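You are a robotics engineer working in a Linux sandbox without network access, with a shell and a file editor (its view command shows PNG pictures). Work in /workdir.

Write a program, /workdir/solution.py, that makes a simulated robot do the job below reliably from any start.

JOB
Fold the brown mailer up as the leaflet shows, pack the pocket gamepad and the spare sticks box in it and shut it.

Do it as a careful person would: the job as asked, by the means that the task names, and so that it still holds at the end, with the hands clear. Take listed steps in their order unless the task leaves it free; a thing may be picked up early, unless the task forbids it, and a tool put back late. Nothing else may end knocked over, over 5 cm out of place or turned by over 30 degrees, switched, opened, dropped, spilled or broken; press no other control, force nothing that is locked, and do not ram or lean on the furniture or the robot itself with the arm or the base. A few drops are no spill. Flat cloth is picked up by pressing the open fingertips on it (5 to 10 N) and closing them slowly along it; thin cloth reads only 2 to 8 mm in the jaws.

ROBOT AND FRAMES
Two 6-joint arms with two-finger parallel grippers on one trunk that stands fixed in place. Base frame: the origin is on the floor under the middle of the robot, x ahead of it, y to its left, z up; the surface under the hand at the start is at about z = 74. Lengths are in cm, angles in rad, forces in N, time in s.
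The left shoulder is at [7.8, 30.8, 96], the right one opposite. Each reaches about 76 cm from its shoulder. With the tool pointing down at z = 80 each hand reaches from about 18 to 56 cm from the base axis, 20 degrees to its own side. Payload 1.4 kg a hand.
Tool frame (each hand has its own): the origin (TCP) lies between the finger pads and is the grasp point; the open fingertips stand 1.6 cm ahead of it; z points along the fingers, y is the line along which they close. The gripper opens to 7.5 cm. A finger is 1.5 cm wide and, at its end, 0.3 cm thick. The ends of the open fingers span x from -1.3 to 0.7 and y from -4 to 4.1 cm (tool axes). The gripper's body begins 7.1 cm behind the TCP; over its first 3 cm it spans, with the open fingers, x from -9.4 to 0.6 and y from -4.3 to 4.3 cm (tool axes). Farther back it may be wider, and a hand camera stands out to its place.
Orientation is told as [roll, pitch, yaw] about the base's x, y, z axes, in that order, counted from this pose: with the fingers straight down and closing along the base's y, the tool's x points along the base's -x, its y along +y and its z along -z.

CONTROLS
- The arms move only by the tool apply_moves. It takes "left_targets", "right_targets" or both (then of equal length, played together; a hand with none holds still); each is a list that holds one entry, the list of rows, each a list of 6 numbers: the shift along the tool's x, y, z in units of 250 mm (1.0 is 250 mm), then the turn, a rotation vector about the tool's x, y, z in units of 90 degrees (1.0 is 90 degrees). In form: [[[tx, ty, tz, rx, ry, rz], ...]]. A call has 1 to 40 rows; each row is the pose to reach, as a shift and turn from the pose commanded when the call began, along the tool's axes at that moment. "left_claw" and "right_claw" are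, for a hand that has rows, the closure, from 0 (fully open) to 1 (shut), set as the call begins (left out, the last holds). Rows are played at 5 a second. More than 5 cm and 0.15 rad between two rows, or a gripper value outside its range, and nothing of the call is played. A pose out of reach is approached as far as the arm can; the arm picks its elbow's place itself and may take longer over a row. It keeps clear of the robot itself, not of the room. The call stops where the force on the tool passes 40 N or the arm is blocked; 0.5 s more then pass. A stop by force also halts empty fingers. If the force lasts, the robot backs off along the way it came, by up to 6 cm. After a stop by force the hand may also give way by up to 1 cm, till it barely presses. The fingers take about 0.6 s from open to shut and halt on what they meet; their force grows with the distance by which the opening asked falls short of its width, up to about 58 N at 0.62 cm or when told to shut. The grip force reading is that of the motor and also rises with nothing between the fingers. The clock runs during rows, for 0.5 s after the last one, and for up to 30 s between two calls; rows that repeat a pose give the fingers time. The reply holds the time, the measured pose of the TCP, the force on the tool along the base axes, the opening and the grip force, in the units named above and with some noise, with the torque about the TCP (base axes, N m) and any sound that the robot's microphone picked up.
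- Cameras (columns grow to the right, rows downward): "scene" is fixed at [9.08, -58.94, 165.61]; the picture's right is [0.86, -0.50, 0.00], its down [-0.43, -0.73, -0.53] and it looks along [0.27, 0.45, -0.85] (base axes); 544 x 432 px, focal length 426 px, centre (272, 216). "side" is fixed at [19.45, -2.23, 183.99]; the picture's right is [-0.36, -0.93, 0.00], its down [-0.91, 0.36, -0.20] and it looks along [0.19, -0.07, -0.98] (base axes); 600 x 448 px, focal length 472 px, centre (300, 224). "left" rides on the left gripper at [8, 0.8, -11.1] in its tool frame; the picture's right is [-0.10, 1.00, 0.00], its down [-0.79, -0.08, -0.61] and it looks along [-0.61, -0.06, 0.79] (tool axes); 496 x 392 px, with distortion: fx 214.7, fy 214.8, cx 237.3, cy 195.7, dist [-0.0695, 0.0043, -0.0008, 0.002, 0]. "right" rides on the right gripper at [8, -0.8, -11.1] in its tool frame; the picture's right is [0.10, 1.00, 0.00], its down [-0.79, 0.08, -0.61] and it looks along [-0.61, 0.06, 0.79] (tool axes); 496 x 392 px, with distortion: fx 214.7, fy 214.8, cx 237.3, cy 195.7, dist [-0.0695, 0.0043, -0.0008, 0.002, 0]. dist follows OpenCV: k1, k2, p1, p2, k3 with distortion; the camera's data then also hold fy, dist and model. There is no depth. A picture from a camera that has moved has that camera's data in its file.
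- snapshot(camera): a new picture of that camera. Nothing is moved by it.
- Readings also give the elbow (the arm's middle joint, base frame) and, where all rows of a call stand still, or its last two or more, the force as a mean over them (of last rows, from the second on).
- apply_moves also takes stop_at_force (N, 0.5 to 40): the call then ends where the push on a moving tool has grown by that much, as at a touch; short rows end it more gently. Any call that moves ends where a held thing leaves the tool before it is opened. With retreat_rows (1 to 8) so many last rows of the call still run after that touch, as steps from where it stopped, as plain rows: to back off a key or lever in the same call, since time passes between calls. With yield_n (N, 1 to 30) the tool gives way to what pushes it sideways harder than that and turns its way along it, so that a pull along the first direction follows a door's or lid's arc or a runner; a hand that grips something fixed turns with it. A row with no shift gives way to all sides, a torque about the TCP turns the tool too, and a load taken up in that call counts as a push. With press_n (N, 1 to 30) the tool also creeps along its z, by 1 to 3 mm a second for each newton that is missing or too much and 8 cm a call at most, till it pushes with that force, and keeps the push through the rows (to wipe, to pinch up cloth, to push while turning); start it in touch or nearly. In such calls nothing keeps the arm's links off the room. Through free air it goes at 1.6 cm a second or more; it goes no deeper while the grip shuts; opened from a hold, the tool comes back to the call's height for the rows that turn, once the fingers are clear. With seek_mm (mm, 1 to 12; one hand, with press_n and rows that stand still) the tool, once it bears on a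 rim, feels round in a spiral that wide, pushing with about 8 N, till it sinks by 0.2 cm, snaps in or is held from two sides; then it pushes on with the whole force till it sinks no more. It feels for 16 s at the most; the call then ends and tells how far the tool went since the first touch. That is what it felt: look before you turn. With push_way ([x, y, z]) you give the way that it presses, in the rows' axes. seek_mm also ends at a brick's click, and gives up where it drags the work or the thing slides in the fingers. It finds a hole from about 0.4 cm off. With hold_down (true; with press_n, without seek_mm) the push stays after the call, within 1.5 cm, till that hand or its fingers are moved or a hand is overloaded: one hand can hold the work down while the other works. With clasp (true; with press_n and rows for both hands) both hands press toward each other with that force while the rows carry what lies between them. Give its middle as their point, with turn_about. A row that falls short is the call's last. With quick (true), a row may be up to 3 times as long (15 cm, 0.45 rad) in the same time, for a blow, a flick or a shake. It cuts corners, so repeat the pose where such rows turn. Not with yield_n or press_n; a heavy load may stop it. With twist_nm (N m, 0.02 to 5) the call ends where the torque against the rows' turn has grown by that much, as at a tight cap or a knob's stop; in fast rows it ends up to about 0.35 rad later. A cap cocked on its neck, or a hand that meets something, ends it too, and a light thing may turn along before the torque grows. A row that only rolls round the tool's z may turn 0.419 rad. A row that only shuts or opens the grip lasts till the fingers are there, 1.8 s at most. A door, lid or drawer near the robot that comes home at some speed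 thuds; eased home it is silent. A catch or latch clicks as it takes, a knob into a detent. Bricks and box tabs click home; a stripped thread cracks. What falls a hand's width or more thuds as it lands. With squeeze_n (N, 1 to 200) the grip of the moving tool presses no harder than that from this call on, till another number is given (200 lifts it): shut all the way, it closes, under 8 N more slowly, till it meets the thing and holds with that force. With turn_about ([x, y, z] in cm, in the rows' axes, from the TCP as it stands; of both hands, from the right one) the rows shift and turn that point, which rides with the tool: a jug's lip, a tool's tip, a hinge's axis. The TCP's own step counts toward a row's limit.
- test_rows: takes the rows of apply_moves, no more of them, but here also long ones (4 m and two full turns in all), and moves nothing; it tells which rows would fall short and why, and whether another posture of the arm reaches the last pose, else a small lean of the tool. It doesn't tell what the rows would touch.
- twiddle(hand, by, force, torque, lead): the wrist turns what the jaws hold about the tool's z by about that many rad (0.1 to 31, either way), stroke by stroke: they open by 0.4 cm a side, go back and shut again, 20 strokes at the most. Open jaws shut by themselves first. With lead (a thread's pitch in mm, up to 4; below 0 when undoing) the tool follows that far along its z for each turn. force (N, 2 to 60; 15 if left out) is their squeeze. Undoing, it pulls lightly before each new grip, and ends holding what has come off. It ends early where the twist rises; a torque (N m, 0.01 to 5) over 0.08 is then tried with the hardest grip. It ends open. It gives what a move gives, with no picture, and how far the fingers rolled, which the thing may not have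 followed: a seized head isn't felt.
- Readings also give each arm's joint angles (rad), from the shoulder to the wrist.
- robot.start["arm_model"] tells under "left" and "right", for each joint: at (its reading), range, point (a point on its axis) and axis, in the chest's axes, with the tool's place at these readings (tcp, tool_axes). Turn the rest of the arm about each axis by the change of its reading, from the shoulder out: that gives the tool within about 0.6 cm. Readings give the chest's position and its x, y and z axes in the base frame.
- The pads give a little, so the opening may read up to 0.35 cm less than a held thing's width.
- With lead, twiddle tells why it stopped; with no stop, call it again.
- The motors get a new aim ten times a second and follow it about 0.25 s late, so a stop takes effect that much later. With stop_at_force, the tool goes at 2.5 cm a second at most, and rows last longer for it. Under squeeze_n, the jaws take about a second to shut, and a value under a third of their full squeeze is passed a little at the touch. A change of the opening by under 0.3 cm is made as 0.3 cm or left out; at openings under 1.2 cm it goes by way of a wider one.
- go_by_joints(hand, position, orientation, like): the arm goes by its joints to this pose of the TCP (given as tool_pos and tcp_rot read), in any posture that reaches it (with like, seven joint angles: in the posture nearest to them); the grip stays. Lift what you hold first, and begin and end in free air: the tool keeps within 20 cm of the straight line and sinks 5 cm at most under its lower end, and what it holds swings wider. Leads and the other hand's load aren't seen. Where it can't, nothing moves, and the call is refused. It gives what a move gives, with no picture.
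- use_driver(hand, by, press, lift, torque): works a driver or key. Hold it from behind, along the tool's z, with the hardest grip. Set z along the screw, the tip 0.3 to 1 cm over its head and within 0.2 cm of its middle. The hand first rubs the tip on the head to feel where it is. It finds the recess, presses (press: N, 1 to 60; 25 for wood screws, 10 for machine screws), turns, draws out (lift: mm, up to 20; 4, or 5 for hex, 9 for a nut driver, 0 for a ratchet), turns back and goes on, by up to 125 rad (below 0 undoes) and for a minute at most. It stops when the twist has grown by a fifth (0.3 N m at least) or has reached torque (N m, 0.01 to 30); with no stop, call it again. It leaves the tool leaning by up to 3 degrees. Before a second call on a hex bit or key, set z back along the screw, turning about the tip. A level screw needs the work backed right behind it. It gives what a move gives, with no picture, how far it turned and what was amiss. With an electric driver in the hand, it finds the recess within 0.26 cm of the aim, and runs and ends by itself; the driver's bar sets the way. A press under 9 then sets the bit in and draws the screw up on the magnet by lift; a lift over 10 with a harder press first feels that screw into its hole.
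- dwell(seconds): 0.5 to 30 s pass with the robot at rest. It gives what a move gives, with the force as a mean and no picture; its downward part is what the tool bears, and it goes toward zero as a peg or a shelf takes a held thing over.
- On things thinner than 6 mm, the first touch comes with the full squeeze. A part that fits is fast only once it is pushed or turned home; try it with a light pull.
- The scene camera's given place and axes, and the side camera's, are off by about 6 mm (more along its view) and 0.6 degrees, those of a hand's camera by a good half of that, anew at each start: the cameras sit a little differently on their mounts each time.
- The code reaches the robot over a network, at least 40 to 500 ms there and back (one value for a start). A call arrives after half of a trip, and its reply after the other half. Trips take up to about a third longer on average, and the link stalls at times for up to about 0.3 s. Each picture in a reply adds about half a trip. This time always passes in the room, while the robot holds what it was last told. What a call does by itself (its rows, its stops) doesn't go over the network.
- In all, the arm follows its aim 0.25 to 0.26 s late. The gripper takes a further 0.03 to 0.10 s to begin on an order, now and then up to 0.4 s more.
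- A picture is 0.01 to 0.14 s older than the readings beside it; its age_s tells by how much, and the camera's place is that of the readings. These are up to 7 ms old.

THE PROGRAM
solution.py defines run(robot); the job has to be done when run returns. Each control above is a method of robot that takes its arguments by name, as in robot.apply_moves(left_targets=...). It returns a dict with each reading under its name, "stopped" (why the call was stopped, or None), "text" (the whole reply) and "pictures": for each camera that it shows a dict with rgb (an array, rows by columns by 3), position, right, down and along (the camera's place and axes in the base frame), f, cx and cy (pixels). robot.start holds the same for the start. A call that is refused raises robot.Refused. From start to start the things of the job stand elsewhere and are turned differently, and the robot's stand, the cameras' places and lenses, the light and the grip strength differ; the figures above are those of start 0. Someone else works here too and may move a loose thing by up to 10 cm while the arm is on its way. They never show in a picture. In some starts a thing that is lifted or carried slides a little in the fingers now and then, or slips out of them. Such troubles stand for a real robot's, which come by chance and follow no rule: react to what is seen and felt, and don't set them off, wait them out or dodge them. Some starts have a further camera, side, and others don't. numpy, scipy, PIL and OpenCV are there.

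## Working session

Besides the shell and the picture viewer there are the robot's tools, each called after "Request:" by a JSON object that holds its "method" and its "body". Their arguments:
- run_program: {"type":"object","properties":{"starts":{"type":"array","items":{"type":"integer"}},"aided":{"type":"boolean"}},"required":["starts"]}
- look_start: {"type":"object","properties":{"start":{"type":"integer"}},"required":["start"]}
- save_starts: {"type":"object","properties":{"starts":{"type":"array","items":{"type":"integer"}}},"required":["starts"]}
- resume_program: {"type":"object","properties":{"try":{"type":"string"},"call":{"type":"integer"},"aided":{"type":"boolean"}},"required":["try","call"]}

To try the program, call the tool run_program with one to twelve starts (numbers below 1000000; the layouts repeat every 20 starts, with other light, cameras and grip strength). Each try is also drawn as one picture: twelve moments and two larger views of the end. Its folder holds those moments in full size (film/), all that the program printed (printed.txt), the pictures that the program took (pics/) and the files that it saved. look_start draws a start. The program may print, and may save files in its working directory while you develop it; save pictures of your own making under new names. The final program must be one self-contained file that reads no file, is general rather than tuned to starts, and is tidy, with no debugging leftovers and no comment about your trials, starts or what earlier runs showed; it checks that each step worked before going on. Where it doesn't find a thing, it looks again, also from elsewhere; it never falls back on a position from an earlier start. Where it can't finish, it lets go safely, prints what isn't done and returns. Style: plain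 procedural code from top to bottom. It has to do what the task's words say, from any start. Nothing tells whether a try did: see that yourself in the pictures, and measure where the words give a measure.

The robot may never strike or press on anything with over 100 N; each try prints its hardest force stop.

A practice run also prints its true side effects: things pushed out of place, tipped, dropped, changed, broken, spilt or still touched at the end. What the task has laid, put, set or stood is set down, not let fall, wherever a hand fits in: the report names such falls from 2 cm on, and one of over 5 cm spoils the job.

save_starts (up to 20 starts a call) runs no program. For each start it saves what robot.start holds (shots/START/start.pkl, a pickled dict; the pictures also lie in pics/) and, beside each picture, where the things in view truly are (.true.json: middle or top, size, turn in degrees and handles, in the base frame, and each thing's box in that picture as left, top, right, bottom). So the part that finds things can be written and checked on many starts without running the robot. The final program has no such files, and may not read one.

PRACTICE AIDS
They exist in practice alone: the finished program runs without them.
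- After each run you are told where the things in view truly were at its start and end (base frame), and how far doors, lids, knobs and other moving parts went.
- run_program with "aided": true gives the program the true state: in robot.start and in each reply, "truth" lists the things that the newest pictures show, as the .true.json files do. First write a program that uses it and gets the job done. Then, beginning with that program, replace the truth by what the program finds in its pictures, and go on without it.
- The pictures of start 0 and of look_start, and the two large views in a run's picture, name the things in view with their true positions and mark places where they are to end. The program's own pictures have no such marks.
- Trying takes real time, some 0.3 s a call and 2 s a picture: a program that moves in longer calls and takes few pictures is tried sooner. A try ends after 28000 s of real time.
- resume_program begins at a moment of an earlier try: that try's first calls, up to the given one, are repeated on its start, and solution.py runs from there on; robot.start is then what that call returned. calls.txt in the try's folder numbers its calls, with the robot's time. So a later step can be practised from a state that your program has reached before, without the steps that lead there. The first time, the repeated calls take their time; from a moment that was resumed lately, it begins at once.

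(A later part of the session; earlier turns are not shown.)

View /workdir/runs/054_start12/film.png

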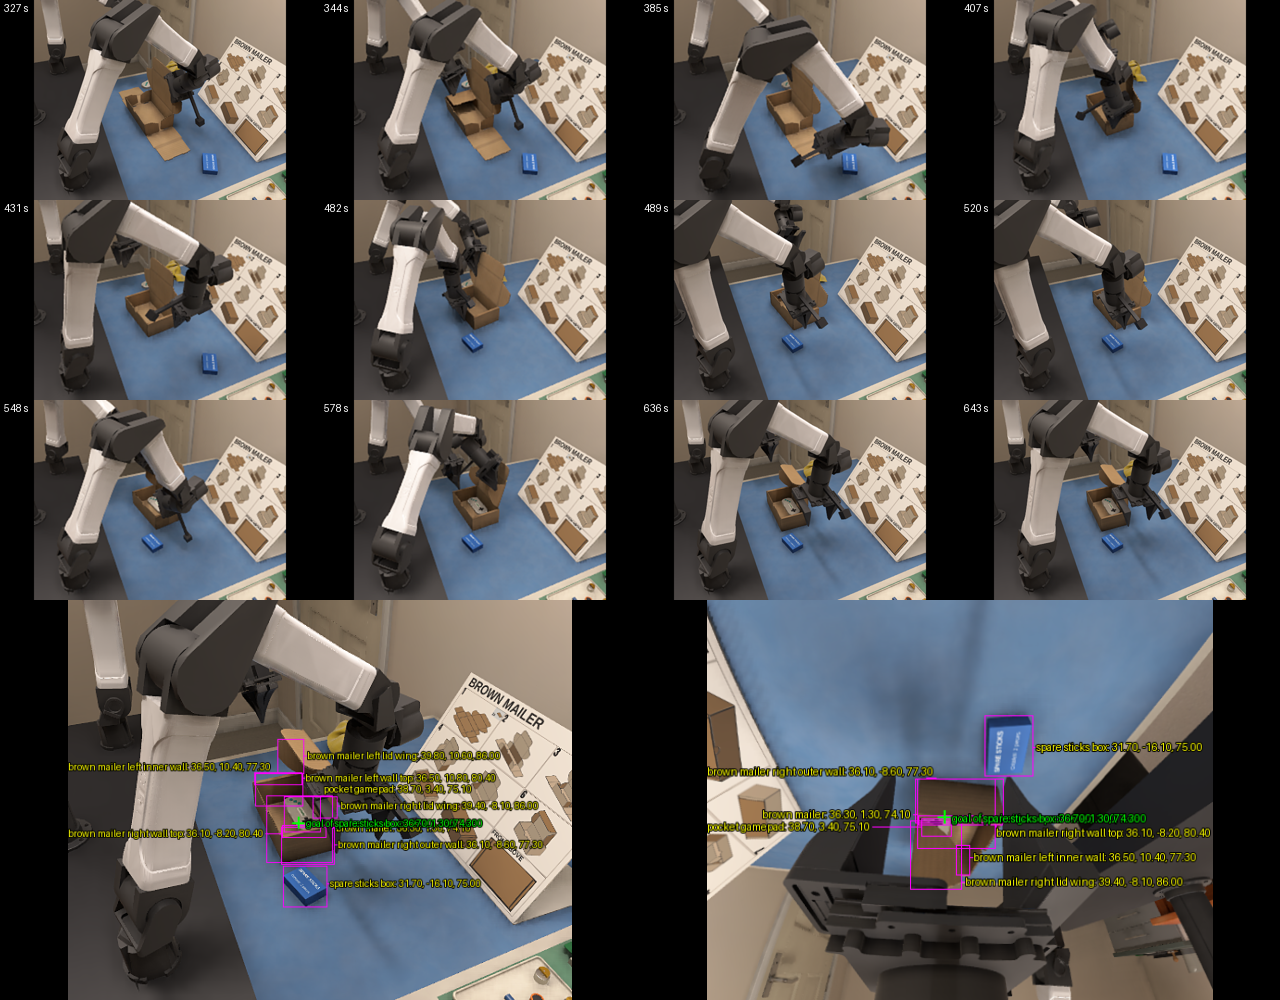

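```bash
cd /workdir && cat src/arm.py
```

```text
import numpy as np
import cv2
from scipy.spatial.transform import Rotation

HANDS = ("left", "right")
SIDE = {"left": 1, "right": -1}
DOWN = np.diag([-1.0, 1.0, -1.0])
TIP = np.array([0.0, 0.0, 1.6])
JOINTS = [0, 1, 3, 4, 5, 6]
STIFFNESS = np.array([60.0, 62, 60, 10, 10, 9])
TABLE = 74.0
S = {}


class GiveUp(Exception):
    pass


def expm(v):
    return cv2.Rodrigues(np.asarray(v, float))[0]


def rotvec(R):
    return Rotation.from_matrix(R).as_rotvec()


def rot(axis, deg):
    return expm(np.eye(3)["xyz".index(axis)] * np.radians(deg))


def pose(p=(0, 0, 0), R=np.eye(3)):
    T = np.eye(4)
    T[:3, :3] = R
    T[:3, 3] = p
    return T


def inv(T):
    return pose(-T[:3, :3].T @ T[:3, 3], T[:3, :3].T)


def carry(T, pts):
    return np.asarray(pts, float) @ T[:3, :3].T + T[:3, 3]


def square(R):
    u, _, vt = np.linalg.svd(R)
    return u @ vt


def read_pose(r, hand):
    return pose(r[hand + "_tool_pos"], Rotation.from_euler("xyz", r[hand + "_tcp_rot"]).as_matrix() @ DOWN)


def fk(hand, q):
    """Tool pose, joint points and joint axes of the ideal arm."""
    m = S["arm"][hand]
    T = pose(S["chest"])
    pts, axes = [], []
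    for k in range(6):
        p, a = m["point"][k], m["axis"][k]
        pts.append(T[:3, :3] @ p + T[:3, 3])
        axes.append(T[:3, :3] @ a)
        R = expm(a * (q[k] - m["at"][k]))
        T = T @ pose(p - R @ p, R)
    return T @ m["tool"], np.array(pts), np.array(axes)


def ik(hand, goal, q0=None, spare=0.0):
    """Joint angles of the ideal arm for a tool pose, and how far they miss it. spare is kept from each joint's ends. Where
    the pose can't be had, the fingertips get there and the hand leans otherwise, which up to 17 degrees is no miss."""
    low, high = S["arm"][hand]["range"].T + np.radians(spare) * np.array([[1], [-1]])
    if q0 is None:
        w = carry(goal, [-4.4, 0, -16.6]) - S["chest"] - S["arm"][hand]["point"][0]
        q0 = [-SIDE[hand] * np.arctan2(w[1], w[0]), 0.6, 1.7, 0.5, 1.57, 0.0]
    q = np.clip(q0, low, high)
    for _ in range(60):
        T, pts, axes = fk(hand, q)
        tip = carry(T, TIP)
        e = np.r_[carry(goal, TIP) - tip, 4 * rotvec(goal[:3, :3] @ T[:3, :3].T)]
        J = np.vstack([np.cross(axes, tip - pts).T, 4 * axes.T])
        for _ in range(2):
            d = np.linalg.solve(J.T @ J + 0.3 * np.eye(6), J.T @ e)
            J[:, ((q <= low) & (d < 0)) | ((q >= high) & (d > 0))] = 0
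        if np.abs(d).max() < 1e-4:
            break
        q = np.clip(q + d * min(1, 0.4 / np.abs(d).max()), low, high)
    return q, np.linalg.norm(e[:3]) + 3 * max(0, np.linalg.norm(e[3:]) - 1.2)


def weight_torques(hand, q):
    T, p, a = fk(hand, q)
    places = np.array([p[0], (p[1] + p[2]) / 2, (p[2] + p[3]) / 2, (p[3] + p[4]) / 2, carry(T, [-4.4, 0, -15]), carry(T, [-3.5, 0, -9])])
    kg = np.array([0, 1.4, 1.0, 0.45, 0.4, 0.65])
    levers = np.array([kg[j:] @ (places[j:] - p[j]) for j in range(6)]) / 100
    return np.sum(a * np.cross(levers, [0, 0, -9.81]), 1)


# An arm's errors: joint offsets, sag per N m, backlash (all in degrees), shift and turn of its foot, turn of its camera.
ERROR_MEAN = np.r_[np.zeros(6), 0, 0.05, 0.08, 0.5, 0.6, 0.1, 0.17, 0.06, 0.03, 0.01, 0.05, 0.02, np.zeros(12)]
ERROR_SPREAD = np.r_[1, 1, 1, 2, 3, 3, 0.01, 0.05, 0.08, 0.12, 0.25, 0.1, [0.04] * 6, [0.7] * 3, [0.5] * 3, [0.4] * 3, [0.05] * 3]


def joint_errors(hand, q, lean, p):
    return np.radians(p[:6] + p[6:12] * weight_torques(hand, q) + p[12:18] * lean)


def foot_error(p):
    at = np.array([30.0, 0, 75])
    R = expm(np.radians(p[21:24]))
    return pose(at + p[18:21] - R @ at, R)


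def true_pose(hand, q, lean=0.0, p=None):
    """Where the tool truly is at these joint readings; lean is the side of the backlash that each joint is on."""
    p = S["errors"][hand] if p is None else p
    return foot_error(p) @ fk(hand, q + joint_errors(hand, q, lean, p))[0]


def joints_for(hand, T, q0=None):
    """The joint readings at which the tool truly is at T."""
    p = S["errors"][hand]
    q, miss = ik(hand, inv(foot_error(p)) @ T, q0, np.array([3, 3, 22, 11, 7, 7]))
    return q - joint_errors(hand, q, 0.0, p), miss


def joints(hand):
    return np.array(S["reply"][hand + "_joint angles"])[JOINTS]


def leaning(hand):
    return np.clip((joints(hand) - S["told"][hand]) / np.radians(0.2), -1, 1)


def where(hand):
    """The tool's true pose now. What bends the motors beyond their friction also bends the links."""
    q = joints(hand)
    bent = q - S["told"][hand]
    load = STIFFNESS * (bent - np.clip(bent, -S["drag"][hand], S["drag"][hand]))
    return true_pose(hand, q + np.radians(S["errors"][hand][6:12]) * load, leaning(hand))


def begin(robot):
    r = robot.start
    S.update(robot=robot, chest=np.array(r["chest position"]), reply=r, arm={}, errors={}, told={}, aim={}, goal={}, way={}, drag={}, trim={})
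    for h in HANDS:
        m = r["arm_model"][h]
        axes = np.array(m["axis"])[JOINTS]
        S["arm"][h] = dict(at=np.array(m["at"])[JOINTS], point=np.array(m["point"])[JOINTS], range=np.array(m["range"])[JOINTS],
                           axis=axes / np.linalg.norm(axes, axis=1)[:, None], tool=pose(m["tcp"], square(np.array(m["tool_axes"]).T)))
        S["errors"][h] = ERROR_MEAN.copy()
        S["drag"][h] = np.radians([0.22, 0.85, 0.55, 0.55, 0.42, 0.36])
        start_from_here(h)


def spot(tip, yaw=0, lean=(0, 0), push=(0, 0, 0), step=2.5, finger=0, side=1, frame=None):
    """A waypoint: the place of the fingertips, the hand's turn and its lean toward x and y (degrees), the force that it is to
    push with, and the cm a row on the way there. With finger, the place is that of a point so far along the tool's y. It is
    given in a frame (x, y, yaw) on the table, by default the mailer's; side -1 mirrors it."""
    x, y, turn = S["box"] if frame is None else frame
    w = np.r_[tip, yaw, lean, push, step, finger] * [1, side, 1, side, 1, side, 1, side, 1, 1, side]
    for k in (0, 4, 6):
        w[k:k + 2] = rot("z", turn)[:2, :2] @ w[k:k + 2]
    return w + np.r_[x, y, TABLE, turn, np.zeros(7)]


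def attitude(yaw, lean):
    return expm(np.radians([-lean[1], lean[0], 0])) @ rot("z", yaw) @ DOWN


def tool(w):
    R = attitude(w[3], w[4:6])
    return pose(w[:3] - R @ (TIP + [0, w[10], 0]), R)


def turn_and_lean(R):
    tilt = np.cross([0, 0, 1], -R[:, 2])
    tilt *= np.arccos(np.clip(-R[2, 2], -1, 1)) / (np.linalg.norm(tilt) + 1e-9)
    return np.degrees(rotvec(expm(-tilt) @ R @ DOWN)[2]), np.degrees([tilt[1], -tilt[0]])


def start_from_here(hand):
    S["told"][hand] = S["aim"][hand] = joints(hand)
    S["way"][hand] = np.zeros(6)
    S["trim"][hand] = np.zeros(3)
    T = where(hand)
    yaw, lean = turn_and_lean(T[:3, :3])
    S["goal"][hand] = np.r_[carry(T, TIP), yaw, lean, 0, 0, 0, 2.5, 0]


def jump(hand, w):
    """Go through free air to a waypoint, by the joints."""
    q, miss = joints_for(hand, tool(w))
    if miss > 0.3:
        raise GiveUp("the %s hand can't reach %s" % (hand, w[:3].round()))
    N = fk(hand, q)[0]
    S["reply"] = S["robot"].go_by_joints(
        hand=hand, position=N[:3, 3].tolist(), like=np.insert(q, 2, 0).tolist(),
        orientation=Rotation.from_matrix(N[:3, :3] @ DOWN).as_euler("xyz").tolist())
    S["told"][hand] = S["aim"][hand] = q
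    S["way"][hand] = np.zeros(6)
    S["trim"][hand] = np.zeros(3)
    S["goal"][hand] = w


def send(rows, claws, **options):
    """Play rows of joint angles, the same number for each hand."""
    rows = {h: [S["told"][h]] + list(qs) for h, qs in rows.items()}
    total = 0
    while total < len(next(iter(rows.values()))) - 1:
        steps = [inv(fk(h, qs[total])[0]) @ fk(h, qs[total + 1])[0] for h, qs in rows.items()]
        if any(np.linalg.norm(D[:3, 3]) > 4.9 or np.linalg.norm(rotvec(D[:3, :3])) > 0.147 for D in steps):
            for qs in rows.values():
                qs.insert(total + 1, (qs[total] + qs[total + 1]) / 2)
        else:
            total += 1
    rows = {h: qs[1:] for h, qs in rows.items()}
    for first in range(0, total, 40):
        args = dict(options)
        for h, qs in rows.items():
            back = inv(fk(h, S["told"][h])[0])
            steps = [back @ fk(h, q)[0] for q in qs[first:first + 40]]
            args[h + "_targets"] = [[np.r_[D[:3, 3] / 25, rotvec(D[:3, :3]) / (np.pi / 2)].tolist() for D in steps]]
            if h in claws and first == 0:
                args[h + "_claw"] = float(claws[h])
        S["reply"] = S["robot"].apply_moves(**args)
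        S["clicks"] = S.get("clicks", 0) + S["reply"]["text"].count("click")
        for h, qs in rows.items():
            S["told"][h] = qs[first:first + 40][-1]
        short = [line for line in S["reply"]["text"].split("\n") if "out of reach" in line]
        if S["reply"]["stopped"] or short:
            print("move cut short:", S["reply"]["stopped"] or short[0])
            for h in HANDS if S["reply"]["stopped"] else rows:
                start_from_here(h)
            return False
    return True


def move(paths, claws={}, rest=0, again=2, **options):
    """Take each hand through its list of waypoints. The joints are soft, so each is told more than it should do: by what
    the push will bend it, and by its friction."""
    count = max(len(p) for p in paths.values())
    ways = {h: [S["goal"][h]] + list(p) + [p[-1]] * (count - len(p)) for h, p in paths.items()}
    rows = {h: [] for h in paths}
    for i in range(count):
        parts = 1
        for w in ways.values():
            d = w[i + 1] - w[i]
            parts = max(parts, np.linalg.norm(d[:3]) / w[i + 1][9], np.linalg.norm(d[3:6]) / 7.5, np.linalg.norm(d[6:9]) / 4)
        for h, w in ways.items():
            for t in np.linspace(0, 1, int(np.ceil(parts - 0.05)) + 1)[1:]:
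                goal = w[i] + t * (w[i + 1] - w[i])
                q, miss = joints_for(h, pose(S["trim"][h]) @ tool(goal), S["aim"][h])
                if miss > 0.5:
                    raise GiveUp("the %s hand can't reach %s" % (h, goal[:3].round()))
                T, points, axes = fk(h, q)
                q = q + np.cross(axes, carry(T, TIP + [0, goal[10], 0]) - points) @ goal[6:9] / 100 * (1 / STIFFNESS + np.radians(S["errors"][h][6:12]))
                S["way"][h] = np.clip(S["way"][h] + (q - S["aim"][h]) / np.radians(0.08), -1, 1)
                S["aim"][h], S["goal"][h] = q, goal
                q = q + S["way"][h] * (S["drag"][h] + np.radians(S["errors"][h][12:18]))
                rows[h].append(np.clip(q, *(S["arm"][h]["range"].T + [[0.01], [-0.01]])))
    goals = dict(S["goal"])
    done = send({h: qs + [qs[-1]] * rest for h, qs in rows.items()}, claws, **options)
    if not done and again and "left the tool" in (S["reply"]["stopped"] or ""):
        return move({h: [w] for h, w in goals.items()}, claws, rest, again - 1, **options)
    return done


def tip_at(hand):
    """Where the point between the fingertips truly is, in the mailer's frame."""
    return carry(inv(flat_pose(*S["box"])) @ where(hand), TIP + [0, S["goal"][hand][10], 0])


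def flat_pose(x, y, yaw):
    return pose([x, y, TABLE], rot("z", yaw))


def off_goal(hand):
    return carry(where(hand), TIP + [0, S["goal"][hand][10], 0]) - S["goal"][hand][:3]


def trim(hand, axes=(1, 1, 1)):
    """Make up, from now on, for what the free hand falls short of its goal."""
    S["trim"][hand] = np.clip(S["trim"][hand] - off_goal(hand) * axes, -0.8, 0.8)


def claw(width):
    return float(np.clip(1 - width / 7.5, 0, 1))


def opening(hand):
    return S["reply"][hand + "_opening"]


def dirs(deg):
    return np.cos(np.radians(deg)), np.sin(np.radians(deg))
```

```bash
cd /workdir && cat src/job.py
```

```text
def other(hand):
    return HANDS[hand == "left"]


def shifted(w, dz=0.0, push=None, step=None):
    """The same waypoint higher up, or with another push or pace."""
    w = w + np.r_[0, 0, dz, np.zeros(8)]
    w[6:9] = w[6:9] if push is None else push
    w[9] = w[9] if step is None else step
    return w


def beside(hand, like=None):
    """The place high beside the mailer where a hand waits and turns, with the hand turned as in the waypoint like."""
    w = spot((-2, 23, 14), 0, (-8, 15), step=4, side=SIDE[hand])
    if like is not None:
        w[3:6] = like[3], *(0.5 * (like[4:6] + w[4:6]))
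    return w


def travel(goals, claws={}):
    """Take free hands to waypoints. A hand that has far to turn does so beside the mailer."""
    paths = {}
    for h, w in goals.items():
        now = S["goal"][h]
        paths[h] = [beside(h, now), beside(h), beside(h, w), w] if abs(now[3] - w[3]) > 35 else [w]
        paths[h] = [shifted(p, 0, 0, 4) for p in paths[h]]
    move(paths, claws)


def press_on(spots, claws={}, height=5.0):
    """Come down on the card from above and then push as the waypoints say."""
    move({h: [shifted(w, height, 0), shifted(w, 0.9, 0)] for h, w in spots.items()}, claws)
    for h in spots:
        trim(h)
    move({h: [shifted(w, -0.45, 0, 0.35), w] for h, w in spots.items()})


def settled(hand):
    """The hand's goal, moved to where its fingers stand, so that they drag nothing along as the push ends."""
    return S["goal"][hand] + np.r_[0.8 * off_goal(hand)[:2], np.zeros(9)]


def lift_off(hands, height=5.0, claws={}):
    move({h: [shifted(settled(h), 0, 0), shifted(settled(h), height, 0, 2.5)] for h in hands}, claws)
    for h in hands:
        S["trim"][h] = np.zeros(3)


def fingertips(hand):
    """Both fingertips in the mailer's frame."""
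    T = inv(flat_pose(*S["box"])) @ where(hand)
    return carry(T, [TIP + [0, s * opening(hand) / 2, 0] for s in (1, -1)])


def let_go(hand, back=5.0, width=7.5):
    """Stop pushing, open the fingers and draw them back along their length."""
    w = settled(hand)
    if np.any(w[6:9]):
        move({hand: [shifted(w, 0, (0, 0, -2))]}, {hand: claw(opening(hand) + 0.35)})
    move({hand: [shifted(w, 0, 0)] * 2}, {hand: claw(width)}, squeeze_n=200)
    move({hand: [backed(w, back)]})
    S["trim"][hand] = np.zeros(3)


def crack(hand, edge, out, top, pitch=0.0):
    """Stand one finger on the card and catch a flap's edge with the other, then tip the hand, and the flap with it. edge is
    a place on the flap's edge and out the way out of the card there, along x or y."""
    out = np.array(out, float)
    foot = edge + (0.4 - 7.45) * out
    low = 0.5 * abs(dirs(pitch)[1])

    def astride(tilt, width=7.45, inward=0.0, share=1.0):
        c, s = dirs(tilt)
        part = (1 - share) * width
        R = expm(np.radians(tilt) * np.r_[-out[1], out[0], 0]) @ attitude(-90 * abs(out[0]), (pitch, 0))
        yaw, lean = turn_and_lean(R)
        return spot((*(foot + part * c * out), 0.22 + low - part * s), yaw, lean, (*(-inward * out), -21),
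                    finger=out.sum() * (part - width / 2), side=SIDE[hand])

    def tips():
        return sorted(fingertips(hand) * [1, SIDE[hand], 1], key=lambda p: p[:2] @ out)

    tilt = 1.6
    press_on({hand: astride(tilt, share=0.85)}, {hand: 0}); say("down", hand)
    for _ in range(3):
        inner, outer = tips()
        high = outer[2] - inner[2] + 0.26
        if abs(high) < 0.06:
            break
        tilt += 10 * high
        move({hand: [astride(tilt, share=0.85)]}); say("level %.1f" % tilt, hand)
    move({hand: [astride(tilt, 7.1, 1.5, 0.85)]}, {hand: 1}, rest=3, squeeze_n=8); say("squeeze", hand)
    width = opening(hand)
    if width > 6.2:
        foot = foot + out * (((tips()[0] - S["trim"][hand] * [1, SIDE[hand], 1])[:2] - foot) @ out)
        angles = np.r_[-1:3, 3.5, 5, 7, 9:top + 1:3]
        move({hand: [astride(tilt + 1.5, width, 2, 0.7)] * 2 + [astride(tilt, width, 6, 0.9)] + [astride(-a, width, 6) for a in angles]},
             {hand: 1}, squeeze_n=10); say("top", hand)
    return opening(hand) > 5.6


def backed(w, distance):
    """The same waypoint, drawn back along the fingers."""
    w = shifted(w, 0, 0, 2.5)
    w[:3] -= distance * tool(w)[:3, 2]
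    return w


def on_lid(hand, lift=0.0, force=0.0, x=5.5):
    return spot((x, 7.8 + lift, 11.5 + 1.5 * lift), -90, (-1, 55 + 5 * lift), (0, 0, -force), 1.0, side=SIDE[hand])


def behind_flap(angle, length, depth, along=0.0, torque=0.0):
    """For a fingertip that pushes a flap up from behind, depth below its edge: its way out from the crease and its height,
    and the same two parts of its push. along is the push toward the crease that keeps the edge on the finger."""
    c, s = dirs(angle)
    if angle <= 90:
        out, up = length * c + 0.45, length * s + 0.15 - depth
    else:
        out, up = (length - depth) * c + 0.35 * s, (length - depth) * s + 0.15 - 0.15 * c
    across = torque / (length - depth * (angle > 70))
    return out, max(up, 0.35), -along * c - across * s, -along * s + across * c


def behind_wing(hand, angle, along=0.0, torque=0.0, clear=0.0, step=2.5):
    out, up, push_out, push_up = behind_flap(angle, 16.4, 1.9, along, torque)
    far = np.clip(S["box"][0] + out - 42, 0, 12) * np.clip((angle - 15) / 25, 0, 1)
    return spot((5.66 + out + clear, 9.75, up), np.interp(angle, [10, 100, 170], [80, 65, 50]),
                (np.interp(angle, [10, 100], [3, 8]) - 1.6 * far, 3), (push_out, 0, push_up), step, side=SIDE[hand])


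def sweep_lid(hand, start, top, hold):
    at = lambda *a, **k: behind_wing(hand, *a, **k)
    move({hand: [shifted(at(start, clear=1.3), 7), shifted(at(start, clear=1.3), 2.5)]}, {hand: 1})
    trim(hand); say("over", hand)
    move({hand: [at(start, clear=1.3, step=1.0), at(start, step=0.6)]}); say("down", hand)
    along = lambda a: np.interp(a, [20, 45, 60, 90], [3.5, 2.2, 1.5, 0])
    move({hand: [at(start, along(start)), at(start + 5, along(start), 20, step=0.6), at(start + 12, along(start + 12), 20, step=1.2)]}); say("begun", hand)
    for part in np.array_split(np.linspace(start + 12, top, int((top - start) / 9))[1:], 3):
        move({hand: [at(a, along(a), 20) for a in part]}); say("%d" % part[-1], hand)
    S["reply"] = S["robot"].dwell(seconds=hold); say("held", hand)
    rest = 0.6 * top - 12
    move({hand: [at(a, 0, 20 * (a - rest) / (top - rest)) for a in np.linspace(top, rest, 8)[1:]] + [at(rest, clear=1.0), shifted(at(rest, clear=1.0), 5)]}); say("free", hand)
    S["trim"][hand] = np.zeros(3)


def raise_lid(hand):
    holder = other(hand)
    press_on({holder: spot((-1, 8.8, 0.3), -94, (-6, 40), (0, 0, -14), side=SIDE[holder])}, {holder: 1})
    sweep_lid(hand, 9, 100, 1)
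    S["angles"]["back"] = 43
    lift_off([holder])


def crease_back(hand):
    holder = other(hand)
    hold = spot((0, 18, 0.3), -90, (0, 38), (0, 0, -18), side=SIDE[holder])
    travel({holder: shifted(hold, 9), hand: spot((2, 20, 17), 70, side=SIDE[hand])}, {holder: 1, hand: 1})
    press_on({holder: hold})
    sweep_lid(hand, 42, 147, 10)
    S["angles"]["back"] = 86
    lift_off([holder])


def crease_front(hand):
    def at(angle, along=0.0, torque=0.0, clear=0.0, step=2.0):
        out, up, push_out, push_up = behind_flap(angle, 6.3, 1.8, along, torque)
        return spot((-5.66 - out - clear - 0.2, 3, up), 80, (0, 10), (-push_out, 0, push_up), step, side=SIDE[hand])

    holder = other(hand)
    hold = spot((2.5, 5, 0.3), -90, (-3, 38), (0, 0, -18), side=SIDE[holder])
    travel({holder: spot((0, 16, 10), -90, (0, 30), side=SIDE[holder]), hand: spot((-5, 16, 12), 75, side=SIDE[hand])}, {holder: 1, hand: 1})
    press_on({holder: hold})
    move({hand: [shifted(at(13, clear=1.0), 6), shifted(at(13, clear=1.0), 1.5)]}, {hand: 1})
    trim(hand)
    move({hand: [at(13, clear=1.0, step=0.7), at(13, step=0.5)]}); say("down", hand)
    move({hand: [at(13, 4.5), at(22, 4.5, 6, step=0.5), at(35, 4, 13, step=0.7), at(50, 2.5, 19, step=0.8)]}); say("50", hand)
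    move({hand: [at(a, 0, 19, step=1.2) for a in (70, 90, 110, 125)] + [at(142, 0, 24, step=1.2)]}); say("142", hand)
    move({hand: [at(150, 0, 46, step=1.2)]}, rest=15); say("held", hand)
    move({hand: [at(145, 0, 22), at(125, 0, 11), at(105, 0, 4), at(88), at(80, clear=1.0), shifted(at(80, clear=1.0), 6)]}); say("free", hand)
    S["trim"][hand] = np.zeros(3)
    S["angles"]["front"] = 85
    lift_off([holder], 9)
    move({holder: [spot((0, 16, 10), -90, (0, 30), side=SIDE[holder])], hand: [spot((-5, 17, 13), 72, side=SIDE[hand])]})


def fold_ear(hand, end):
    def at(angle, torque=0.0, clear=0.0, step=2.0):
        c, s = dirs(angle)
        off = clear + np.interp(angle, [0, 30], [1.0 + 0.3 * end, 0.65])
        lean = [np.interp(angle, [0, 90, 150], v) for v in (([-8, -18, -33], [32, 34, 33]) if end > 0 else ([-8, 0, 5], [25, 25, 24]))]
        return spot((end * (5.95 - 4.1 * s + off * c), 9.5 + 4.1 * c + off * s, 2.4), 72, lean,
                    np.array([-end * c, -s, 0]) * torque / 4.5, step, side=SIDE[hand])

    start = at(-8 + 8 * end, clear=1.2)
    outside = start + spot((0, 4, 2), frame=(0, 0, S["box"][2]), side=SIDE[hand]) * np.r_[1, 1, 0, np.zeros(8)] + np.r_[0, 0, 3, np.zeros(8)]
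    travel({hand: outside}, {hand: 1})
    move({hand: [start]})
    trim(hand)
    move({hand: [at(0), at(20, 4), at(40, 4.5), at(60, 4.5), at(80, 4.5)]}); say("80", hand)
    move({hand: [at(100, 4.5), at(118, 4.5), at(135, 4.5), at(152, 5)]}, rest=15); say("150", hand)
    move({hand: [at(135, 3.5), at(115, 2), at(95, 0.5), at(80, clear=0.5), at(75, clear=2.0)]}); say("free", hand)
    S["trim"][hand] = np.zeros(3)
    S["angles"][("back" if end > 0 else "front") + hand[0].upper()] = 87
    move({hand: [spot((-2, 19, 7), 72, (-5, 25), side=SIDE[hand])]})


def slide(target, force=7.0):
    """Press a finger on each side of the mailer and draw it to (x, y, yaw)."""
    def on(hand, frame, push=(0, 0, 0), step=1.5):
        w = spot((0, 12.5, 0.3), step=step, side=SIDE[hand], frame=frame)
        w[3:9] = np.r_[-60 * SIDE[hand], 0, 8 * SIDE[hand], push]
        return w

    press_on({h: on(h, S["box"], (0, 0, -force)) for h in HANDS}, {h: 1 for h in HANDS})
    first = np.array([carry(where(h), TIP)[:2] for h in HANDS])
    start = S["box"]
    for _ in range(3):
        now = S["box"]
        paths = {h: [] for h in HANDS}
        for h in HANDS:
            for t in (0, 0.25, 0.5, 0.75, 1):
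                way = on(h, now + (t + 0.1) * (target - now))[:2] - on(h, now + t * (target - now))[:2]
                paths[h].append(on(h, now + t * (target - now), np.r_[0.42 * force * way / max(np.linalg.norm(way), 0.05), -force]))
        move(paths, rest=1)
        tips = np.array([carry(where(h), TIP)[:2] for h in HANDS])
        turn = np.degrees(np.angle(complex(*(tips[0] - tips[1])) / complex(*(first[0] - first[1]))))
        S["box"] = start + np.r_[tips.mean(0) - first.mean(0), turn]; tell("slid " + fm(S["box"]))
        if np.all(np.abs(S["box"] - target) < [0.6, 1.0, 2.0]):
            break
    move({h: [on(h, S["box"], (0, 0, -force))] for h in HANDS})
    lift_off(HANDS)


def grip_lid(hand):
    """Take the upright lid by its edge: that keeps the mailer in place and its back wall upright."""
    travel({hand: backed(on_lid(hand, x=7), 10), other(hand): beside(other(hand), S["goal"][other(hand)])}, {hand: 0})
    trim(hand)
    move({hand: [shifted(on_lid(hand, x=7), step=2.5)]})
    move({hand: [on_lid(hand, x=6.0)]}, {hand: claw(2.5)})
    move({hand: [on_lid(hand)]}, {hand: 1}, rest=3, squeeze_n=200); say("gripped", hand)
    move({hand: [on_lid(hand, force=5)]}); say("held", hand)
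    S["angles"]["back"] = 90


def right_front(hand):
    """Tip the front wall inward, so that it comes to rest as upright as it can."""
    at = lambda x, z, push=0, step=2.5: spot((x, 8, z), 0, (-15, 10), (push, 0, 0), step, side=SIDE[hand])
    travel({hand: at(-10.5, 10)}, {hand: 1})
    move({hand: [at(-10.5, 4.5), at(-6.6, 4.5, 1.5, 1.0)]}, rest=2); say("front in", hand)
    move({hand: [at(-10, 4.5), at(-10, 10), beside(hand)]})


def at_side(hand, y, z, lean, push=(0, 0), step=1.5, width=0.0):
    """A waypoint for the inner finger of a hand that works on its side wall."""
    return spot((-3.0, y, z), 0, (np.interp(y, [13, 18], [-16, -8]), lean), (0, *push), step, -width / 2, SIDE[hand])


def raise_side(hand):
    """The hand on the lid tips the mailer, so that this one gets under the side flap, raises it and bends it over."""
    at = lambda *a, **k: at_side(hand, *a, **k)

    def raising(angle, width=0.0):
        c, s = dirs(angle)
        r = np.interp(angle, [0, 35, 90], [11.6, 10.0, 9.6])
        return at(9.82 + r * c, 0.3 + r * s, np.interp(angle, [10, 70], [48, 25]), (-0.8 * s, 0.8 * c), width=width)

    holder = other(hand)
    travel({hand: at(25, 8, 40)}, {hand: 1})
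    move({hand: [at(25, 4, 48, step=2.5), at(25, 2, 48)], holder: [on_lid(holder), on_lid(holder, 1)]}); tell("tipped")
    trim(hand)
    move({hand: [at(24.5, 1.2, 48), at(21.6, 1.2, 48), raising(12)]}); say("under", hand)
    move({holder: [on_lid(holder), on_lid(holder, 0, 9)], hand: [raising(16), raising(22)]})
    move({hand: [raising(a) for a in (35, 50, 62, 72)]}); say("72", hand)
    move({hand: [raising(74, 2.6)]}, {hand: claw(2.6)})
    move({hand: [raising(76, 5.2)]}, {hand: claw(5.2)}); say("open", hand)
    trim(hand, (1, 0, 1)); true_box()
    move({hand: [raising(85, 5.2), at(8.7, 9.6, 25, (-2.4, -1), 1.2, 5.2), at(7.0, 8.9, 25, (-1.7, -2), 1.0, 5.2), at(6.0, 7.5, 25, (-0.5, -3), 1.0, 5.2)]}); say("80", hand)


def gather_side(hand):
    """Catch a side flap that has sprung open again."""
    at = lambda *a, **k: at_side(hand, *a, **k, width=5.2)
    travel({hand: at(14.5, 10, 45)}, {hand: claw(5.2)})
    trim(hand)
    move({hand: [at(13.5, 7.6, 45), at(9, 8.1, 42, (-1, 0)), at(6.6, 8.0, 35, (-2, 0), 1.0), at(6.0, 7.5, 25, (-1, -3), 1.0)]}); say("gathered", hand)


def latch_side(hand):
    """Roll the inner wall down, pinch it over the ears and draw it down till its tabs click into the floor. The inner finger
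    pushes close to the ridge, since the tabs only reach the slots if the ridge's outer crease is bent right over."""
    at = lambda *a, **k: at_side(hand, *a, **k)
    S["clicks"] = 0
    move({hand: [at(6.9, 6.9, 25, (0, -3), 0.6, 3.9)]}, {hand: claw(3.9)}); say("3.9", hand)
    move({hand: [at(7.8, 6.7, 25, (0, -4), 0.6, 2.7)]}, {hand: claw(2.7)}); say("95", hand)
    move({hand: [at(7.7, 5.5, 22, (0, -6), 0.4, 2.7), at(7.6, 4.3, 12, (0, -4), 0.6, 2.7), at(7.6, 2.8, 0, (0, -2), 0.6, 2.7)]}); say("156", hand)
    move({hand: [at(9.45, 2.8, 0)]}, {hand: 1}, rest=4, squeeze_n=200); say("pinch", hand)
    for squeeze, push in ((8, 8), (8, 12), (12, 16)):
        move({hand: [at(9.45, 2.8, 0, (0, -push))]}, {hand: 1}, rest=2, squeeze_n=squeeze); say("drag", hand)
        if S["clicks"] or tip_at(hand)[2] < 1.2:
            break
    k = hand[0].upper()
    S["angles"].update({"outer" + k: 90, "top" + k: 90, "inner" + k: 90})
    let_go(hand, 7, 3.0); say("free", hand)


def hold_ridge(hand):
    """Press a side wall's top down level, and stay on it."""
    hold = spot((-2.8, 9.05, 7.05), -90, (-4, 54), (0, 0, -15), side=SIDE[hand])
    travel({hand: spot((-2.8, 12, 10), -90, (-4, 54), side=SIDE[hand])}, {hand: 1})
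    press_on({hand: hold}, height=1.5); say("ridge", hand)


def leave_ridge(hand):
    w = shifted(settled(hand), 0, 0)
    move({hand: [w, backed(shifted(w, 0.7), 6), beside(hand, w)]})
    S["trim"][hand] = np.zeros(3)


def lean_lid(hand):
    """Bend the held lid back, out of the way of what is to be packed."""
    at = lambda lid, push: on_flap(hand, lid, (0, 7.8, 5.06), np.eye(3), (0, 0, 0), 55, rot("y", lid) @ push, 0.8)
    move({hand: [at(0, (0, 0, -11)), at(-24, (-2, 0, -12))]}, rest=2); say("leant", hand)
    move({hand: [at(-14, (0, 0, -7))]}); say("eased", hand)
    S["angles"]["lid"] = -12


def pick(hand, place, width, along=0.0):
    """Take a thing that lies at (x, y, yaw) by its long sides. Tells whether it is in the hand."""
    yaw = SIDE[hand] * ((SIDE[hand] * place[2] + 115) % 180 - 115)
    at = lambda z, step=2.5: spot((along, 0, z), step=step, frame=(place[0], place[1], yaw))
    travel({hand: at(12)}, {hand: 0})
    move({hand: [at(3.5)]})
    trim(hand)
    move({hand: [at(1.5, 1.0), at(0.45, 0.5)]}); say("around", hand)
    move({hand: [at(0.45)] * 4}, {hand: 1}, squeeze_n=15); say("taken", hand)
    move({hand: [at(3, 1.0), at(12)]}, again=0); say("lifted", hand)
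    S["trim"][hand] = np.zeros(3)
    return abs(opening(hand) - width) < 0.5


def put_in(hand, x, y, lean, width, back=0.0):
    """Set the held thing on the mailer's floor, lengthwise along the back wall. It is taken back by so much on the way down."""
    low = 0.75 + width / 2 * abs(dirs(lean)[1])
    at = lambda x, z, push=0, step=2.5: spot((x, y, z), -90, (lean, 0), (0, 0, -push), step, side=SIDE[hand])
    move({hand: [spot((-3, 20, 12), -90, (lean / 2, 0), side=SIDE[hand]), at(x - 1.5, 10)]}, again=0); say("above", hand)
    trim(hand)
    move({hand: [at(x - 0.5, 7.5), at(x, low + 2.7, 0, 1.5)]}, again=0); say("in", hand)
    trim(hand, (1, 1, 0))
    x += back
    move({hand: [at(x, low + 2.6, 0, 0.6), at(x, low, 0, 0.8), at(x, low, 2)]}, again=0); say("down", hand)
    move({hand: [at(x, low)] * 2}, {hand: claw(width + 0.6)}, squeeze_n=200); say("opened", hand)
    move({hand: [at(x - 0.5, low + 2.8, 0, 1.0), at(x - 1.5, 9)]}); say("out", hand)


def push_forward(hand, y):
    """Push the sticks box toward the front wall, as far as leaves room for the tuck."""
    at = lambda x, z, lean, step=2.5: spot((x, y, z), -90, (lean, 0), step=step, side=SIDE[hand])
    move({hand: [at(1.8, 8.5, -21)]}, {hand: 1}, rest=1)
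    move({hand: [at(4.2, 3, -21), at(4.5, 1.1, -21, 1.0), at(1.7, 1.1, -12, 1.0)]}); say("1.5", hand)
    trim(hand)
    move({hand: [at(0.35, 1.1, -8, 0.4)]}); say("pushed", hand)
    move({hand: [at(1.2, 1.3, -10), at(0, 10, -10), beside(hand, at(0, 0, -10))]})
    S["trim"][hand] = np.zeros(3)


def on_flap(hand, lid, crease, turn, reach, lean, push=(0, 0, 0), step=2.0):
    """A waypoint for holding one of the lid's flaps, in the lid's own axes: crease is a point of the flap's crease, turn the
    flap's rotation about it, and reach the way from there to the fingertips. lid is the lid's angle."""
    R = rot("y", -lid)
    yaw, lean = turn_and_lean(R @ turn @ attitude(-90, (0, lean)))
    return spot([5.66, 0, 6.44] + R @ (crease + turn @ reach), yaw, lean, R @ push, step, side=SIDE[hand])


def fold_wing(hand, top=144):
    """Take a wing by its faces and turn it about its crease."""
    at = lambda angle: on_flap(hand, -10, (0, 8.67, 6.6), rot("z", angle), (0, 2.9, 0), 55)
    travel({hand: backed(at(0), 6)}, {hand: claw(5)})
    trim(hand)
    move({hand: [at(0)]})
    move({hand: [at(0)] * 3}, {hand: 1}, squeeze_n=200); say("wing held", hand)
    move({hand: [at(a) for a in np.linspace(0, top, 15)[1:8]]}); say("73", hand)
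    move({hand: [at(a) for a in np.linspace(0, top, 15)[8:]]}, rest=10); say("wing", hand)
    move({hand: [at(a) for a in np.linspace(top, 85, 7)[1:]]}); say("back", hand)
    let_go(hand, 6, 2.5); say("free", hand)
    S["angles"]["wing" + hand[0].upper()] = 85


def fold_tuck(hand, top=115):
    """Take the tuck by its faces and bend it over. The lid is bent back with that, which clears the way into the box."""
    at = lambda lid, angle, push=0: on_flap(hand, lid, (0, 1.5, 11), rot("y", -angle), (0, 0, 2.3), 22, (push, 0, -push))
    travel({hand: spot((7.6, 13, 20.3), -90, (-4, 22), side=SIDE[hand])}, {hand: 0})
    trim(hand)
    move({hand: [shifted(at(-11, 15), 0.7), at(-11, 15)]})
    move({hand: [at(-11, 15, 0.5)] * 3}, {hand: 1}, squeeze_n=200); say("tuck held", hand)
    move({hand: [at(-16, 29, 1.3), at(-21, 43, 2), at(-26, 58, 2.3)]}); say("58", hand)
    move({hand: [at(-31, 74, 2.3), at(-35, 90, 2.5), at(-39, 103, 2.5), at(-43, top, 2.5)]}, rest=2); say("tuck", hand)
    move({hand: [at(-37, 98, 1.5), at(-31, 81, 0.7), at(-25, 64)]}); say("back", hand)
    let_go(hand, 6, 3.5); say("free", hand)
    S["angles"].update(lid=-24, tuck=64)


def shut_lid(hand):
    """One finger folds the tuck in while the other, behind the lid, tips the lid."""
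    def at(lid, tuck, lean, force=0.0, clear=0.0, step=1.2):
        along = min(4.8 * dirs(lid + lean)[0] / dirs(tuck)[1], 4.2) if lid > 0 else 4.0
        tip = [5.66, 2, 6.44] + rot("y", -lid) @ ([0, 0, 11] + rot("y", -tuck) @ [0.15, 0, along]) + [0, 0, clear]
        return spot(tip, -90, (lean, 0), (0, 0, -force), step, -2.4, SIDE[hand])

    def on_top(lid, reach, lean, force):
        return spot([5.66, 2, 6.44] + rot("y", -lid) @ [0.15, 0, reach], -90, (lean, 0), (0, 0, -force), 1.2, 3.7, SIDE[hand])

    travel({hand: spot((5, 14, 22), -90, (-15, 10), side=SIDE[hand])}, {hand: claw(4.8)})
    move({hand: [at(-24, 64, -18, clear=2.0, step=3)]})
    trim(hand); say("over", hand)
    for lid, tuck, lean, force in ((-24, 64, -18, 0), (-8, 75, -5, 1.5), (10, 90, 8, 3), (25, 105, 10, 4), (37, 110, 5, 4.5), (48, 112, -2, 5), (59, 112, -11, 5), (68, 112, -14, 5)):
        S["angles"].update(lid=lid, tuck=tuck)
        move({hand: [at(lid, tuck, lean, force)]}); say("%d" % lid, hand)
        if lid == 10:
            leave_ridge(other(hand)); mark("10")
    w = S["goal"][hand]
    S["goal"][hand] = np.r_[carry(tool(w), TIP + [0, SIDE[hand] * 2.4, 0]), w[3:10], SIDE[hand] * 2.4]
    move({hand: [on_top(70, 6, -8, 4)]}, {hand: claw(7.4)}); say("opened", hand)
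    S["angles"].update(lid=90, tuck=90)
    move({hand: [on_top(79, 6.2, 8, 5), on_top(90, 6.5, 12, 6)]}, rest=2); say("shut", hand)
    move({hand: [on_top(90, 6.5, 12, 11)]}, rest=15); say("held", hand)
    lift_off([hand]); say("free", hand)
```

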